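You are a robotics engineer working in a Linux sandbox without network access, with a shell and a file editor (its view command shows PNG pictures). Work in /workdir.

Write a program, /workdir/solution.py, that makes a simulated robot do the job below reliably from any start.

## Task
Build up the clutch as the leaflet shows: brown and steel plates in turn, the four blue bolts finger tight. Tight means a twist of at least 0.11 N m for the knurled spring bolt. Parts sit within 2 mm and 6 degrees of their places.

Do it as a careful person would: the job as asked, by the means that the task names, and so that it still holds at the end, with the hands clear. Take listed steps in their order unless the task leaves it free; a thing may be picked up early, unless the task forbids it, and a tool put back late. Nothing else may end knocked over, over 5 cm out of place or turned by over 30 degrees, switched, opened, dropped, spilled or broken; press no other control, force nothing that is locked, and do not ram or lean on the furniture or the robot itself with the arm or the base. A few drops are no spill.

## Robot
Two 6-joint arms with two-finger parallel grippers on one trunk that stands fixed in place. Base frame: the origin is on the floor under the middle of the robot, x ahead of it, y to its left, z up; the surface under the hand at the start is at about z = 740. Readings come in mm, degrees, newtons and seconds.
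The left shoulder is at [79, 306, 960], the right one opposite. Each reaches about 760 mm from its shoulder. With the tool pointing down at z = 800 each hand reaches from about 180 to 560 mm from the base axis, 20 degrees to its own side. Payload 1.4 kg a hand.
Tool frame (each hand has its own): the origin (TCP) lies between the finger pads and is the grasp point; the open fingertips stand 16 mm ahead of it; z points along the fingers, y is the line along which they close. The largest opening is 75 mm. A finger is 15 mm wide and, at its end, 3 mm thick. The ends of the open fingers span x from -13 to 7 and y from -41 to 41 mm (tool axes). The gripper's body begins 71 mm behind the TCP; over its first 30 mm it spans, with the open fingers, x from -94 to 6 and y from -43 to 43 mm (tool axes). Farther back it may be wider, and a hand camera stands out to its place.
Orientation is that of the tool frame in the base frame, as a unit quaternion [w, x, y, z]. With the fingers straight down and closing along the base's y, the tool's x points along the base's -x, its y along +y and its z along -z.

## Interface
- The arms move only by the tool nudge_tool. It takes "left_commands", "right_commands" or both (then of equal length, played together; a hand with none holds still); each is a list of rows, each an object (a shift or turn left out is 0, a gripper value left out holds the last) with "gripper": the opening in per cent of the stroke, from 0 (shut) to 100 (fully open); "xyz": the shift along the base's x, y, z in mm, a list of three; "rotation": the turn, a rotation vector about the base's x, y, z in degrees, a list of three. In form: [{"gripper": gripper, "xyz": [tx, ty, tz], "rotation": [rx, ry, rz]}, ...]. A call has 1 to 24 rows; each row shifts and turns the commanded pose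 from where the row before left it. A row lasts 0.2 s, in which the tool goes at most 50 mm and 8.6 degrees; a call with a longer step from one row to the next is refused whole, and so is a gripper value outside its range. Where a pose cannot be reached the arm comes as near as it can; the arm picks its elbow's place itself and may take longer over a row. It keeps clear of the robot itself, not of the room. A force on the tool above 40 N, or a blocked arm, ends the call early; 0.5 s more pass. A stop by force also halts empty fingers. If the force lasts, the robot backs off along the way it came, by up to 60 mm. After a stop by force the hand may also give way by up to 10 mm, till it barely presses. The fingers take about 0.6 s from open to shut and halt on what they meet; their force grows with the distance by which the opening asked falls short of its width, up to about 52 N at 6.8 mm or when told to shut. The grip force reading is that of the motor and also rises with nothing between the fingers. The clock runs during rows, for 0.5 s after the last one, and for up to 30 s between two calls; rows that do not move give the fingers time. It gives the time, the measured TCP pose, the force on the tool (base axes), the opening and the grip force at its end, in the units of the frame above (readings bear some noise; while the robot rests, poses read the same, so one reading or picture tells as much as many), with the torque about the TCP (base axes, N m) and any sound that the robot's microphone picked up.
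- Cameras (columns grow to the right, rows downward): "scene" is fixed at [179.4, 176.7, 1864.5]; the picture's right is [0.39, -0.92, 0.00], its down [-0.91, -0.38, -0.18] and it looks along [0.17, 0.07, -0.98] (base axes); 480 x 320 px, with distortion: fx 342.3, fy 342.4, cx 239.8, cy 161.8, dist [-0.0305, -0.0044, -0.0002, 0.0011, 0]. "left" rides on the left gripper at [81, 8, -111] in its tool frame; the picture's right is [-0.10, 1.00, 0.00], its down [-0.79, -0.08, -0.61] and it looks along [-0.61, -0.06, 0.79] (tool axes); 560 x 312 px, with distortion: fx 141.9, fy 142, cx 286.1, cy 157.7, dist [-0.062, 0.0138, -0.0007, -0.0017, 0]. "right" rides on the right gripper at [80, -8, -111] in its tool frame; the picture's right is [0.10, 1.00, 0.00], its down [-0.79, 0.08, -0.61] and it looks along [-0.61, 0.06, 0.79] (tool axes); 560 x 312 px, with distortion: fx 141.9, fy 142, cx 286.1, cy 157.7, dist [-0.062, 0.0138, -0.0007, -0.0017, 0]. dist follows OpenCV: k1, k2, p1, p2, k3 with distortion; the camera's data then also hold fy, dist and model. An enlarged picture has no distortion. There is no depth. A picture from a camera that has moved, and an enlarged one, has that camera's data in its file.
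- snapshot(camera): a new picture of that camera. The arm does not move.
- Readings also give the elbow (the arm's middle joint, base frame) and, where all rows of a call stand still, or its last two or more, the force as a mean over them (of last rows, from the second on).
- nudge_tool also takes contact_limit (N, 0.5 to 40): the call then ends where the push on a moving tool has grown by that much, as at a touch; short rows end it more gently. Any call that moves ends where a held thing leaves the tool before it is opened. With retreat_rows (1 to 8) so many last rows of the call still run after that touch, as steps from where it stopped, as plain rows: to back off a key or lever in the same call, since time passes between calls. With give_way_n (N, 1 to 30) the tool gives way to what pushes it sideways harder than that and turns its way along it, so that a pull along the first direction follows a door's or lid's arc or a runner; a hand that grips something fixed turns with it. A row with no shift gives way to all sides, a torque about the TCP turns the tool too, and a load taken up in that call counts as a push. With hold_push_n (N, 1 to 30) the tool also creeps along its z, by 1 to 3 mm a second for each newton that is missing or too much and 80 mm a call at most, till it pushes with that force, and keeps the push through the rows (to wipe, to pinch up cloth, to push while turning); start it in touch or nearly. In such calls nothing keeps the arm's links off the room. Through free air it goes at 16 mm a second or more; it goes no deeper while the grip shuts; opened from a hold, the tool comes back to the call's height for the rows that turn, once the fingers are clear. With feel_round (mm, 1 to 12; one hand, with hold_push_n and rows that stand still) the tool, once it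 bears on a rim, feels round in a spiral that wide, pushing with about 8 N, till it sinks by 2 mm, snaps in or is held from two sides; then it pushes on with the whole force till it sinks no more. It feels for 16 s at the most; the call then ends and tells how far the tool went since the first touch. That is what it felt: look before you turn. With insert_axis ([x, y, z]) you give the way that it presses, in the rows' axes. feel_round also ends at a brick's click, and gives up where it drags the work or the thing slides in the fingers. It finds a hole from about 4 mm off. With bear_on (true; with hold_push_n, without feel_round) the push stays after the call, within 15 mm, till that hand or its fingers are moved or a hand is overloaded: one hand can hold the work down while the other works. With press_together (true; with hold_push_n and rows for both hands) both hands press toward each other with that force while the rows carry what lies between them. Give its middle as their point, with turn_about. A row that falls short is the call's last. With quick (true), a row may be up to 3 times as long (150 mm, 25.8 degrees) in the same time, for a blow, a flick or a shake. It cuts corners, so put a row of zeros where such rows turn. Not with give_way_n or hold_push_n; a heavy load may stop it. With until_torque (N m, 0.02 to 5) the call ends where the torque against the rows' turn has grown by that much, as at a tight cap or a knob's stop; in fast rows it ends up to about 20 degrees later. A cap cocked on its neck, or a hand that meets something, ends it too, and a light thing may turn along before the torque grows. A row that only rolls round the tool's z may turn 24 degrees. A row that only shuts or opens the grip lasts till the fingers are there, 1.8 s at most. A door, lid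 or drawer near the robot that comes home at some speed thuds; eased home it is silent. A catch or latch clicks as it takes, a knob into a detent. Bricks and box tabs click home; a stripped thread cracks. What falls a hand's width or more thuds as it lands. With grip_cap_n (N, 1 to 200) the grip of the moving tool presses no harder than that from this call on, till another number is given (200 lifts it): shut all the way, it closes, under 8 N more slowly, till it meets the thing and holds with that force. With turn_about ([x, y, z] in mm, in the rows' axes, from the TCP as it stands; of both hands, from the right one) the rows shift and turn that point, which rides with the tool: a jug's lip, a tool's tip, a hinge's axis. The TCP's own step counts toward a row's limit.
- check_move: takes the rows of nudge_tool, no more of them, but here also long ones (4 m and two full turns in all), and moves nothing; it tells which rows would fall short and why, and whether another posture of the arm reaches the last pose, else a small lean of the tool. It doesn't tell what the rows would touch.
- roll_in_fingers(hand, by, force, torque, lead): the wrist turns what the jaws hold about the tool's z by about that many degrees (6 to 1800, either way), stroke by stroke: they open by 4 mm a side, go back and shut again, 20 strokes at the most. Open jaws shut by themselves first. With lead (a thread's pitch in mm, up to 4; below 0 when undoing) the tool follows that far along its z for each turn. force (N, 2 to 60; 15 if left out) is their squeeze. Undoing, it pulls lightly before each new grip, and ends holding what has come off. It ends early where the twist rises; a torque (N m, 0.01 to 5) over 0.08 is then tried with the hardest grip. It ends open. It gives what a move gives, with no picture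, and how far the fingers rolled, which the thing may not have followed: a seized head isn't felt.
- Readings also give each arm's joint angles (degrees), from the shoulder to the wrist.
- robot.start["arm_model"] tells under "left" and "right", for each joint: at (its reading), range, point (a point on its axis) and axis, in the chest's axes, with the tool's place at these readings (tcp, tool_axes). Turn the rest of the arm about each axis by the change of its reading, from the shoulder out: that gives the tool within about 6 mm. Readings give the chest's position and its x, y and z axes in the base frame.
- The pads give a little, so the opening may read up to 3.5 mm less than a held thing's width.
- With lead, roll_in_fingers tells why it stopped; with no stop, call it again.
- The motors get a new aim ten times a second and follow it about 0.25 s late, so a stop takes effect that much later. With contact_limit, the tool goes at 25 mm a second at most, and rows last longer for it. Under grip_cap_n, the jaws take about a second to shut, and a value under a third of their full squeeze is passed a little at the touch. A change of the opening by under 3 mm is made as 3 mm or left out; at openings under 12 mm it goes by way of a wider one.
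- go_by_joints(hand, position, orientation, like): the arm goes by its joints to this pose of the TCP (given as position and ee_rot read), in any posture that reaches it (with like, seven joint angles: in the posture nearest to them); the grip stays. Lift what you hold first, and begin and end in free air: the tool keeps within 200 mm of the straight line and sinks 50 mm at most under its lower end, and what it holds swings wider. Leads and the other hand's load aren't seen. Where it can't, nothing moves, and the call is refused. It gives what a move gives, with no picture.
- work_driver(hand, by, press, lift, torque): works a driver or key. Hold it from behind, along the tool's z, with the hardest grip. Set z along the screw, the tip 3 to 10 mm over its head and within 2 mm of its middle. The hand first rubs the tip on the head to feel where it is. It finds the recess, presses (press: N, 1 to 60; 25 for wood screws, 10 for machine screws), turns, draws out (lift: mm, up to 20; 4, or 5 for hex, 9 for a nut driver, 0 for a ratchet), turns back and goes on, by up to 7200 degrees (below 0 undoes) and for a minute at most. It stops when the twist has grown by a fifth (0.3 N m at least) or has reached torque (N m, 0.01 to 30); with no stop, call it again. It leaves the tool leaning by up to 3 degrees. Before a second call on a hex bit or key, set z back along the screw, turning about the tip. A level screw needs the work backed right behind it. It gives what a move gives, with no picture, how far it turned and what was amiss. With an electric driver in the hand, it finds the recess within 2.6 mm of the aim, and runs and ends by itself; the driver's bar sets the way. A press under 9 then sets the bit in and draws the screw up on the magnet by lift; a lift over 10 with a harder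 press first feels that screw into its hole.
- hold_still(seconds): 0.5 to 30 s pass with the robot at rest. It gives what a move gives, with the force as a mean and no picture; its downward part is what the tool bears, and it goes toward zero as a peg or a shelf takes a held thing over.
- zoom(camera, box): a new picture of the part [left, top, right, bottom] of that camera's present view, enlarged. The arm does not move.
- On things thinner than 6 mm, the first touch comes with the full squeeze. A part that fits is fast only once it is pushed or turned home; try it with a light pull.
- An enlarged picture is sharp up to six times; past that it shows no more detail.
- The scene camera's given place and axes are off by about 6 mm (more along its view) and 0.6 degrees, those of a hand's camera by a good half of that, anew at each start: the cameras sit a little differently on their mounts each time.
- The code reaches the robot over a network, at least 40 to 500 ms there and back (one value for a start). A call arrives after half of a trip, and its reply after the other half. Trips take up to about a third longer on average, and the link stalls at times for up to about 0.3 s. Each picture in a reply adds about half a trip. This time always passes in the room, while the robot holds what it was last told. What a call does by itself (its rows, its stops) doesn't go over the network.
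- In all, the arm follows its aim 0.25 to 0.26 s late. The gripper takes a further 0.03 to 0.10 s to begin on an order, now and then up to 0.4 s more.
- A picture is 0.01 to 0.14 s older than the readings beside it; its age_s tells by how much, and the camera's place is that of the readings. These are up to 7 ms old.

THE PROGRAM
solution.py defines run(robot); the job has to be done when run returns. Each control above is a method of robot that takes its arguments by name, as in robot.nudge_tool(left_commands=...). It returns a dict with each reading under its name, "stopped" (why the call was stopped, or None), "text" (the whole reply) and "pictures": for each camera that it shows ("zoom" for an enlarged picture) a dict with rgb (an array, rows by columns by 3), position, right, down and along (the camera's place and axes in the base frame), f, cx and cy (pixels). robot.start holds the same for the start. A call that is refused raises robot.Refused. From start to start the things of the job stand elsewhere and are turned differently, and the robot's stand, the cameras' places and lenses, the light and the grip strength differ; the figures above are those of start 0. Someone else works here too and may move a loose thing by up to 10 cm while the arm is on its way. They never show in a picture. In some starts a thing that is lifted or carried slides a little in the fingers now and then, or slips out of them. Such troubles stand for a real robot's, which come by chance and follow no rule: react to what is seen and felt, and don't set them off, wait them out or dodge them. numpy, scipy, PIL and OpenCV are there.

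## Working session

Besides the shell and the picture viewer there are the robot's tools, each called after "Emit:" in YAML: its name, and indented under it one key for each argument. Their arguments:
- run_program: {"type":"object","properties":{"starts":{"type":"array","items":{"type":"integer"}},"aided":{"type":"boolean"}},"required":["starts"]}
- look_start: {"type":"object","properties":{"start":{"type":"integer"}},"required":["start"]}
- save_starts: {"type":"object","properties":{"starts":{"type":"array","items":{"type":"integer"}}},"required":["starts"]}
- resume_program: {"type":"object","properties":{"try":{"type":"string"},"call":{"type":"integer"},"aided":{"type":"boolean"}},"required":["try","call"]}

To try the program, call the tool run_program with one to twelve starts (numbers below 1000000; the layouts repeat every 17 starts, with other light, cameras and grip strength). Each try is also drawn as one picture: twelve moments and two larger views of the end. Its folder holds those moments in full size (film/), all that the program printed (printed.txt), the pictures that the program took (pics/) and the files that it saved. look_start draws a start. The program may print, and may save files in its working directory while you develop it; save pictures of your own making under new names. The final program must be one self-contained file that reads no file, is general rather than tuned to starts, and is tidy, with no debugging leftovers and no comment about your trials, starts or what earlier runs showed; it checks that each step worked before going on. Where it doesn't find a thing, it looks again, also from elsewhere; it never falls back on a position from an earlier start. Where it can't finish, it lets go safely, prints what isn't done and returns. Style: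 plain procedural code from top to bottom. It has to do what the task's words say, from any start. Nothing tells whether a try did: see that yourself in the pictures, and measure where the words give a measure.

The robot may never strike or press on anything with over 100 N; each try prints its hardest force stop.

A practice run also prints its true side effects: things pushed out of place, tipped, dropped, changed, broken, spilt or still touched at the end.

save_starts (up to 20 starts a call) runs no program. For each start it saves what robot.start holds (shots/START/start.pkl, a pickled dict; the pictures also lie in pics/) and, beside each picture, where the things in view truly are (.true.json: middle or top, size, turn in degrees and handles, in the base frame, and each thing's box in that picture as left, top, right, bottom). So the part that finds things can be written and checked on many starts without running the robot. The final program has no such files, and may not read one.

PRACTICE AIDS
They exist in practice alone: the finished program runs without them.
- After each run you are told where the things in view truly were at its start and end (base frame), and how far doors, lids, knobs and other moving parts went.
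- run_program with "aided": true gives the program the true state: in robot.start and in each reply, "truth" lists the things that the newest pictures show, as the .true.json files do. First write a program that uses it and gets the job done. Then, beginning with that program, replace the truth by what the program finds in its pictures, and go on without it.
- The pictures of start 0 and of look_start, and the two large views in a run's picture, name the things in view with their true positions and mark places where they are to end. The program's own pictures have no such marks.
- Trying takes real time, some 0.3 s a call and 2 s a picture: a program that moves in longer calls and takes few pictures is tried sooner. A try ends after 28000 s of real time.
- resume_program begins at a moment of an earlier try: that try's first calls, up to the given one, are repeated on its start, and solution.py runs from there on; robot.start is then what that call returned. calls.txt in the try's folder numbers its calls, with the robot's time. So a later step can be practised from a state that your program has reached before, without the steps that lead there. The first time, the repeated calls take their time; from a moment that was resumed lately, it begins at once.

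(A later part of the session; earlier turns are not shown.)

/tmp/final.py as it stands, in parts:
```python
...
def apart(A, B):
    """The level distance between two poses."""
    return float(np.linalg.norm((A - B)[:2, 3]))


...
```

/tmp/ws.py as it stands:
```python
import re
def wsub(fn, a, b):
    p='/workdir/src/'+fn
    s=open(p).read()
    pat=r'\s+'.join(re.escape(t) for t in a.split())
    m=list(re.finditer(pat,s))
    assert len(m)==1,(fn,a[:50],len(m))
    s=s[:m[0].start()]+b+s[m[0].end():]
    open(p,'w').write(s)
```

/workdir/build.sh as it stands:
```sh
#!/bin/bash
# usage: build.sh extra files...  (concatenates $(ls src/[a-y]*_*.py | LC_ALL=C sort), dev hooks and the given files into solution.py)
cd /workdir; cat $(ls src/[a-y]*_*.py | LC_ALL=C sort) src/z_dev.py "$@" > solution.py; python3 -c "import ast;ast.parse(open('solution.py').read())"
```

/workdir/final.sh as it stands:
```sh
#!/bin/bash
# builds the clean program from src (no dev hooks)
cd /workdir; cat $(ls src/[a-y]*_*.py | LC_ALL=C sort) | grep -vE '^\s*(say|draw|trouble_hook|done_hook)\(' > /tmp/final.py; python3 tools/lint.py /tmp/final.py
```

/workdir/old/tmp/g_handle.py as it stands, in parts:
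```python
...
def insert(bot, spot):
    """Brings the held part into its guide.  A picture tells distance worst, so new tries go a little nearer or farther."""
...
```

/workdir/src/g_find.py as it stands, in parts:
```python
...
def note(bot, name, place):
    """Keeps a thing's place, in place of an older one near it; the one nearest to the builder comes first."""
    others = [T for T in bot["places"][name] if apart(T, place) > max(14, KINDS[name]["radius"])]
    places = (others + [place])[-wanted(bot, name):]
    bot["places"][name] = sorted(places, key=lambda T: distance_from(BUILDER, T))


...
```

```bash
cd /workdir && python3 - <<'E'
import sys; sys.path.insert(0,'/tmp')
from ws import wsub
wsub('h_handle.py','''    note(bot, name, stand["place"])
    bot["loose"] = None''','''    note(bot, name, stand["place"])
    bot["places"][name].sort(key=lambda T: apart(T, stand["place"]))
    bot["loose"] = None''')
wsub('h_handle.py','''"""Sets the held part on a stand.  The pressure plate hides much of the landmark, so it is set down by feel, and so
    is any plate after a first try has failed."""''','''"""Sets the held part on a stand and makes it the next to be taken.  The pressure plate hides much of the landmark,
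    so it is set down by feel, and so is any plate after a first try has failed."""''')
E
grep -n "def set_down" -A16 src/h_handle.py; ./build.sh; (for l in 16 2 0; do timeout 300 python3 /tmp/mock.py $l 2>&1 | grep -v "mock\|stroke\|tight, with" | tail -5; done) & (for l in 4 14 6; do timeout 300 python3 /tmp/mock.py $l 2>&1 | grep -v "mock\|stroke\|tight, with" | tail -5; done); wait
```

```text
567:def set_down(bot, hand, stand):
568-    """Sets the held part on a stand and makes it the next to be taken.  The pressure plate hides much of the landmark,
569-    so it is set down by feel, and so is any plate after a first try has failed."""
570-    held = bot["held"][hand]
571-    name = held["part"]["name"]
572-    if name == "pressure plate" or name not in SMALL_PARTS and held["ways tried"]:
573-        come_over(bot, hand, stand, 25)
574-        see_landmark(bot, hand, stand["landmark"], 12)
575-        move(bot, hand, way_down(hand, raised(aim_at(bot, hand, stand)["goal"], 12), 13))
576-        touch_down(bot, hand)
577-    else:
578-        set_part(bot, hand, stand)
579-        note(bot, name, stand["place"])
580-    bot["places"][name].sort(key=lambda T: apart(T, stand["place"]))
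581-    bot["loose"] = None
582-
583-
  File "g_find", line 240, in survey_table
  File "g_find", line 151, in survey
  File "f_look", line 75, in panorama
  File "f_look", line 48, in enlarged
AttributeError: 'R' object has no attribute 'zoom'
  File "g_find", line 240, in survey_table
  File "g_find", line 151, in survey
  File "f_look", line 75, in panorama
  File "f_look", line 48, in enlarged
AttributeError: 'R' object has no attribute 'zoom'
  File "g_find", line 240, in survey_table
  File "g_find", line 151, in survey
  File "f_look", line 75, in panorama
  File "f_look", line 48, in enlarged
AttributeError: 'R' object has no attribute 'zoom'
  File "g_find", line 240, in survey_table
  File "g_find", line 151, in survey
  File "f_look", line 75, in panorama
  File "f_look", line 48, in enlarged
AttributeError: 'R' object has no attribute 'zoom'
  File "g_find", line 240, in survey_table
  File "g_find", line 151, in survey
  File "f_look", line 75, in panorama
  File "f_look", line 48, in enlarged
AttributeError: 'R' object has no attribute 'zoom'
  File "g_find", line 240, in survey_table
  File "g_find", line 151, in survey
  File "f_look", line 75, in panorama
  File "f_look", line 48, in enlarged
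AttributeError: 'R' object has no attribute 'zoom'
```

```bash
cd /workdir && sed -i '579s/^        note/    note/' src/h_handle.py && sed -n 567,582p src/h_handle.py; ./build.sh; (for l in 16 2 0; do timeout 300 python3 /tmp/mock.py $l 2>&1 | grep -v "mock\|stroke\|tight, with" | tail -5; done) & (for l in 4 14 6; do timeout 300 python3 /tmp/mock.py $l 2>&1 | grep -v "mock\|stroke\|tight, with" | tail -5; done); wait
```

```text
def set_down(bot, hand, stand):
    """Sets the held part on a stand and makes it the next to be taken.  The pressure plate hides much of the landmark,
    so it is set down by feel, and so is any plate after a first try has failed."""
    held = bot["held"][hand]
    name = held["part"]["name"]
    if name == "pressure plate" or name not in SMALL_PARTS and held["ways tried"]:
        come_over(bot, hand, stand, 25)
        see_landmark(bot, hand, stand["landmark"], 12)
        move(bot, hand, way_down(hand, raised(aim_at(bot, hand, stand)["goal"], 12), 13))
        touch_down(bot, hand)
    else:
        set_part(bot, hand, stand)
    note(bot, name, stand["place"])
    bot["places"][name].sort(key=lambda T: apart(T, stand["place"]))
    bot["loose"] = None

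lay left 166.69255840893044 2 [478.5        349.2791941  760.26110311] 90 -35 87.00008000931577 3.5204439323383667
The clutch is built up and its four bolts are tight.
16 725 17.17532753944397
lay left 168.77118675348945 2 [446.78069164 422.68449535 760.26110311] 105 -35 86.99978710696884 3.394665477683475
The clutch is built up and its four bolts are tight.
4 698 19.67652916908264
lay left 130.25126323638543 2 [368.38959705 332.59314731 760.26110311] 300 -35 86.99997028743502 3.4256819883709113
The clutch is built up and its four bolts are tight.
14 707 16.441554069519043
lay left 262.42288219583224 2 [410.38959705 373.09314731 760.26110311] 300 -35 67.00013678242796 -6.437040681747021
The clutch is built up and its four bolts are tight.
2 696 28.431960105895996
lay left 335.88768536741026 1 [387.46518699 512.53481301 760.26110311] 315 -35 55.00001372860926 -3.8770013975893107
lay left 335.8875599532894 1 [387.46518699 512.53481301 760.26110311] 315 -35 55.000034630962745 -3.8676110662495375
The clutch is built up and its four bolts are tight.
6 692 24.788938760757446
lay left 422.80297929594917 0 [389.53481301 599.46518699 760.26110311] 135 -35 42.99993917289883 -6.028969802078336
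lay left 398.80233851918376 0 [389.53481301 599.46518699 760.26110311] 135 -35 47.000045969026395 -5.395486777090923
The clutch is built up and its four bolts are tight.
0 648 33.95500946044922
```

```bash
cd /workdir/runs && for d in 038_start*; do echo $d $(ls -l --time-style=+%H:%M $d/calls.txt $d/printed.txt | awk '{print $6}' | xargs) $(tail -1 $d/calls.txt | cut -c1-60) $(ls $d/pics | wc -l); done; ls 038_start511 | head; for d in 031* 034*; do echo $d $(ls -l --time-style=+%H:%M $d/calls.txt | awk '{print $6}') $(tail -1 $d/calls.txt | cut -c1-50); done; df -h /workdir | tail -1; free -m
```

```text
038_start510 00:00 03:44 1587 2101.3 s zoom 2678
038_start512 00:00 03:09 366 634.6 s nudge_tool 334
038_start513 00:00 03:39 1066 1782.1 s zoom 1496
038_start514 00:00 05:12 1404 2724.6 s nudge_tool 1278
038_start515 00:00 04:38 1162 2237.9 s nudge_tool 1054
038_start516 00:00 04:23 978 1960.0 s nudge_tool 798
038_start518 00:00 04:28 1097 2131.0 s nudge_tool 962
038_start519 00:00 04:39 1060 2042.4 s nudge_tool 844
038_start521 00:00 04:22 995 1946.9 s nudge_tool 824
038_start523 00:00 04:46 1180 2489.9 s nudge_tool 1006
038_start524 00:00 05:06 1175 2522.9 s nudge_tool 938
038_start526 00:00 03:43 764 1363.5 s zoom 1266
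031_start0 00:00 224 445.7 s nudge_tool
031_start16 00:00 208 442.1 s nudge_tool
031_start2 00:00 219 422.6 s zoom
031_start7 00:00 200 464.8 s nudge_tool
034_start102 00:00 1150 2257.3 s nudge_tool
034_start103 00:00 2913 3206.0 s zoom
034_start104 00:00 1244 2804.3 s nudge_tool
034_start105 00:00 1018 1979.9 s nudge_tool
034_start106 00:00 493 911.8 s zoom
034_start107 00:00 1019 1945.9 s nudge_tool
034_start109 00:00 1264 2308.2 s nudge_tool
034_start111 00:00 1181 2367.4 s nudge_tool
034_start112 00:00 991 1960.6 s nudge_tool
034_start116 00:00 1604 2794.0 s nudge_tool
034_start117 00:00 1116 2358.2 s nudge_tool
034_start118 00:00 1281 3117.3 s nudge_tool
/dev/vda        252G   13G   69G  17% /
               total        used        free      shared  buff/cache   available
Mem:            3984         413        3257          13         609        3570
Swap:              0           0           0ls: cannot access '038_start511': No such file or directory
```

```bash
cd /workdir && ./final.sh && cp /tmp/final.py solution.py && cp solution.py old/solution_D.py && rm -rf old/src_D && cp -r src old/src_D && python3 -c "
import ast,sys
s=open('solution.py').read(); ast.parse(s); print(len(s.splitlines()), max(map(len,s.splitlines())))
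import importlib.util
sp=importlib.util.spec_from_file_location('s','solution.py'); m=importlib.util.module_from_spec(sp); sp.loader.exec_module(m); print(m.run)
" && grep -nE "say\(|draw\(|_hook|truth|open\(|pickle|trial|start [0-9]" solution.py; head -30 solution.py; cat tools/lint.py | head -40
```

```text
unused globals []
unused local brown_shape {'eye'}
unused local rough_brown_shape {'eye'}
unused local steel_shape {'eye'}
longest line 120 lines 2390
2390 120
<function run at 0x7fdb63883a60>
2359:def withdraw(bot, errors):
2379:    withdraw(bot, errors)
"""Builds up the clutch: seven plates, push rod, pusher, bearing, washer, pressure plate, four springs and four bolts.

Things are found by fitting their outlines to enlarged pictures.  The left hand (the builder) sets each part and steers
by its own camera, as the arm's readings are off by millimetres; the right hand (the helper) brings nearer what lies too
far away.  A step is done when a picture shows the part on its seat, and for a bolt when the wrist has twice felt it
tight.  After a slip or a stop the part is looked for and the step is taken up again.
"""
from functools import partial

import cv2
import numpy as np
from scipy.linalg import block_diag
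from scipy.spatial.transform import Rotation


# ---------------------------------------------------------------- geometry

def rot(axis, degrees):
    """Rotation matrix about the x, y or z axis (0, 1, 2)."""
    c, s = np.cos(np.radians(degrees)), np.sin(np.radians(degrees))
    i, j = (axis + 1) % 3, (axis + 2) % 3
    R = np.eye(3)
    R[i, i], R[i, j], R[j, i], R[j, j] = c, -s, s, c
    return R


def frame(position=(0, 0, 0), R=None):
    T = np.eye(4)
    T[:3, 3] = position
    if R is not None:
import sys,ast,dis,builtins,inspect,types
p=sys.argv[1] if len(sys.argv)>1 else '/workdir/solution.py'
src=open(p).read(); G={}; code=compile(src,p,'exec'); exec(code,G)
used=set()
def walk(c):
    for i in dis.get_instructions(c):
        if i.opname in('LOAD_GLOBAL','LOAD_NAME'):
            used.add(i.argval)
            if i.argval not in G and not hasattr(builtins,i.argval): print('undefined',i.argval,'in',c.co_name)
    for k in c.co_consts:
        if isinstance(k,types.CodeType): walk(k)
walk(code)
print('unused globals',[n for n in G if n not in used and not n.startswith('__') and n!='run'])
tree=ast.parse(src)
for f in [n for n in ast.walk(tree) if isinstance(n,ast.FunctionDef)]:
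    stores={n.id for n in ast.walk(f) if isinstance(n,ast.Name) and isinstance(n.ctx,ast.Store)}|{a.arg for a in f.args.args}
    loads={n.id for n in ast.walk(f) if isinstance(n,ast.Name) and isinstance(n.ctx,ast.Load)}
    if stores-loads-{'_'}: print('unused local',f.name,stores-loads-{'_'})
    sh=[s for s in stores if s in G and callable(G[s])]
    if sh: print('shadows',f.name,sh)
for n in ast.walk(tree):
    if isinstance(n,ast.Call) and isinstance(n.func,ast.Name) and isinstance(G.get(n.func.id),types.FunctionType) and not any(isinstance(a,ast.Starred) for a in n.args) and all(k.arg for k in n.keywords):
        try: inspect.signature(G[n.func.id]).bind(*n.args,**{k.arg:0 for k in n.keywords})
        except TypeError as e: print('line',n.lineno,n.func.id,e)
print('longest line',max(map(len,src.split('\n'))),'lines',src.count('\n'))
```

```bash
cd /workdir && diff old/solution_C.py /tmp/final.py | grep -c '^[<>]'; sed -n 1,127p src/ga_fallen.py
```

```text
133


# ---------------------------------------------------------------- finding a part that has fallen

METAL = [0.5 * NOT_GREEN, 0.4 * PALE, -0.4 * LIGHT]
ROD_GLEAM = [((0, 0), 0, 2.9, 0.4, 35.6)]
BOLT_BODY = [((0, 0), 0, 2.85, -12.2, 0), ((0, 0), 0, 9.9, 0, 10.5)]
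TUMBLED_SHAPES = {
    "push rod": [partial(turned_shape, solids=KINDS["push rod"]["solids"], colours=[colour]) for colour in METAL[:2]]
    + [partial(turned_shape, solids=ROD_GLEAM, colours=[0.4 * LIGHT])],
    "pusher": [partial(turned_shape, solids=KINDS["pusher"]["solids"], colours=[colour] * 3) for colour in METAL],
    "spring": [partial(spring_shape, lying=True)],
    "bolt": [partial(turned_shape, solids=BOLT_BODY, colours=[ANY, 0.5 * BLUE])]}
STRIKING = ["brown plate", "steel plate", "pressure plate", "spring", "bolt"]


def lowest_of(part, T):
    return min(outline(T, outer, low, high)[:, 2].min() for _, _, outer, low, high in part["solids"])


def fallen_parts(name, tilt):
    """How a part is gripped that lies on a floor with this tilt, once for each way in which it may stand out from it.
    press: how far the fingertips are sent into the floor, so that they surely get under the part's middle."""
    tip, radius = KINDS[name]["tip"], KINDS[name]["radius"]
    part = {**KINDS[name], "fallen": True, "loose": 1.5, "pitch": 6.0, "gap": 12.0, "press": max(-tip, 7 - radius, 0.5),
            "tip": max(0.0, tip)}
    if name in TUMBLED_SHAPES:
        part["tilt"] = tilt
    if name == "pusher" and tilt > 90:
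        part.update(width=25.6, tip=3.0, touch=7.6)
    if tilt == 0 or name not in TUMBLED_SHAPES:
        return [{**part, "shape": part["bare"], "rough": part["bare"] if name in SMALL_PARTS else part["rough"]}]
    return [{**part, "shape": shape, "rough": shape} for shape in TUMBLED_SHAPES[name]]


def attitudes_of(part, tilt, floor):
    """The poses of a part with this tilt that rests on a floor, with its middle over the origin."""
    directions = range(0, 360, 45 if tilt < 20 else 20) if tilt % 180 else (0,)
    poses = [frame(R=rot(2, direction) @ rot(1, tilt)) @ frame(-middle_of(part, np.eye(4))) for direction in directions]
    return [raised(T, floor - lowest_of(part, T)) for T in poses]


def same_attitude(name, A, B):
    cosine = A[:3, 2] @ B[:3, 2]
    return (abs(cosine) if name in REVERSIBLE else cosine) > 0.94


def accounted_for(bot, eye, part, place):
    """Whether what an eye sees at this place is a thing that stands where it was laid out or built in."""
    small, ray = part["name"] in SMALL_PARTS, middle_of(part, place) - eye
    things = [(name, T) for name in KINDS for T in bot["places"][name] if "width" in KINDS[name]]
    things += [(name, locate(bot, "basket") @ flat(*spot, height)) for name, spot, height in built_steps(bot)]
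    misses = [np.linalg.norm(np.cross(middle_of(KINDS[name], T) - eye, ray)) for name, T in things
              if (name in SMALL_PARTS) == small]
    return min(misses, default=np.inf) / np.linalg.norm(ray) < (10 if small else 28 * (tilt_of(place) < 9))


def right_colour(view, part, pose):
    """Tells bare steel from the trays' rails and sockets, and a bolt's blue top from its underside with the shank."""
    if part["name"] == "bolt":
        points = outline(pose, 2, 9, 10.8) if tilt_of(pose) < 50 else outline(pose, 7, 3, 8)
        red, _, blue = colours_at(view, points).T
        return (blue > 1.3 * red).mean() > (0.8 if tilt_of(pose) < 50 else 0.5)
    if part["name"] not in ("push rod", "pusher", "washer"):
        return True
    points = np.vstack([outline(pose, (inner + outer) / 2, 0.2 * low + 0.8 * high, (low + high) / 2)
                        for _, inner, outer, low, high in part["solids"]])
    colours = colours_at(view, points)
    return ((np.ptp(colours, axis=1) < 0.22 * colours.max(1) + 4) & (colours.max(1) > 55)
            & ~view["hidden"](points)).mean() > 0.7


def on_its_floor(part, place, eye, floor):
    """The place of a tumbled part, moved along the line of sight till it rests on a floor of about this height."""
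    place = with_tilt(place, np.array([0, 0, 1.0]), part["tilt"])
    ray, lowest = middle_of(part, place) - eye, lowest_of(part, place) - TABLE
    return frame(ray * (np.clip(lowest, floor - 2 - 0.4 * floor, 1.3 * floor) - lowest) / ray[2]) @ place


def find_fallen(bot, camera, view, name, spots):
    """What looks like parts of this kind lying near the spots, as (rating, part, place), the likeliest first."""
    back, found = inv(bot["shift"][camera]), []
    eye = apply(back, view["camera"][:3, 3])
    on_basket = np.linalg.norm(spots[:, :2] - locate(bot, "basket")[:2, 3], axis=1) < 66

    def plausible(part, pose):
        return not accounted_for(bot, eye, part, back @ pose) and right_colour(view, part, pose)

    for floor, where in [(3, spots[~on_basket])] + [(48, spots[on_basket])] * (name in STRIKING):
        for tilt in KINDS[name]["tilts"]:
            for part in fallen_parts(name, tilt):
                attitudes = attitudes_of(part, tilt, floor)
                guesses = [T for _, T in proposals(view, part, bot["shift"][camera], where, attitudes)
                           if np.linalg.norm((where - middle_of(part, back @ T))[:, :2], axis=1).min() < 18]
                for guess in [T for T in guesses if plausible(part, T)][:3]:
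                    pose, share = examine(view, part, guess)
                    if 0.2 < share < 0.8:
                        pose, share = max((pose, share), examine(view, part, pose), key=lambda fit: fit[1])
                    place = back @ pose
                    astray = max(0.0, abs(lowest_of(part, place) - TABLE - floor - 2) - 8)
                    leaning = abs(wrap(tilt_of(place), 90)) > 12
                    if plausible(part, pose) and abs(tilt_of(place) - tilt) < 32:
                        place = on_its_floor(part, place, eye, floor) if name in TUMBLED_SHAPES else place
                        found.append((share - 0.03 * astray - 0.07 * leaning, part, place))
    found.sort(key=lambda entry: -entry[0])
    say('  fallen', camera, name, len(spots), [(round(float(s), 2), (middle_of(KINDS[name], T) - [0, 0, TABLE]).round().tolist(), round(tilt_of(T))) for s, _, T in found[:4]])
    return [entry for entry in found if entry[0] > 0.4]


def behind_arms(bot, points):
    """Which points an arm may hide from the scene camera."""
    eye, balls = bot["pose"]["scene"][:3, 3], []
    for hand in SIDE:
        joints = [shoulder(hand) - [0, 0, 150], shoulder(hand), bot["reply"][hand + "_elbow"],
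                  *apply(bot["pose"][hand], [-TCP, CAMERA_BODY, [0, 0, 0]])]
        balls += [np.linspace(a, b, 7) for a, b in zip(joints, joints[1:])]
    rays = (points - eye) / np.linalg.norm(points - eye, axis=1, keepdims=True)
    return (np.linalg.norm(np.cross(rays[:, None], np.vstack(balls) - eye), axis=2) < 65).any(1)


def changed(bot, view, spots):
    """Which spots the scene camera doesn't see, or sees otherwise than at first."""
    square = np.array([[x, y, 8.0] for x in range(-20, 21) for y in range(-20, 21)])
    first, now = [np.log(sample(softened(seen["image"]), project(seen, spots[:, None] + square)) + 20)
                  for seen in (bot["first scene"], view)]
    ratio = (now - first - np.median(now - first, axis=1, keepdims=True))[:, np.abs(square).max(1) <= 10]
    return ((np.abs(ratio).max(2) > 0.15).mean(1) > 0.08) | view["hidden"](spots + [0, 0, 8]) | behind_arms(bot, spots)
```

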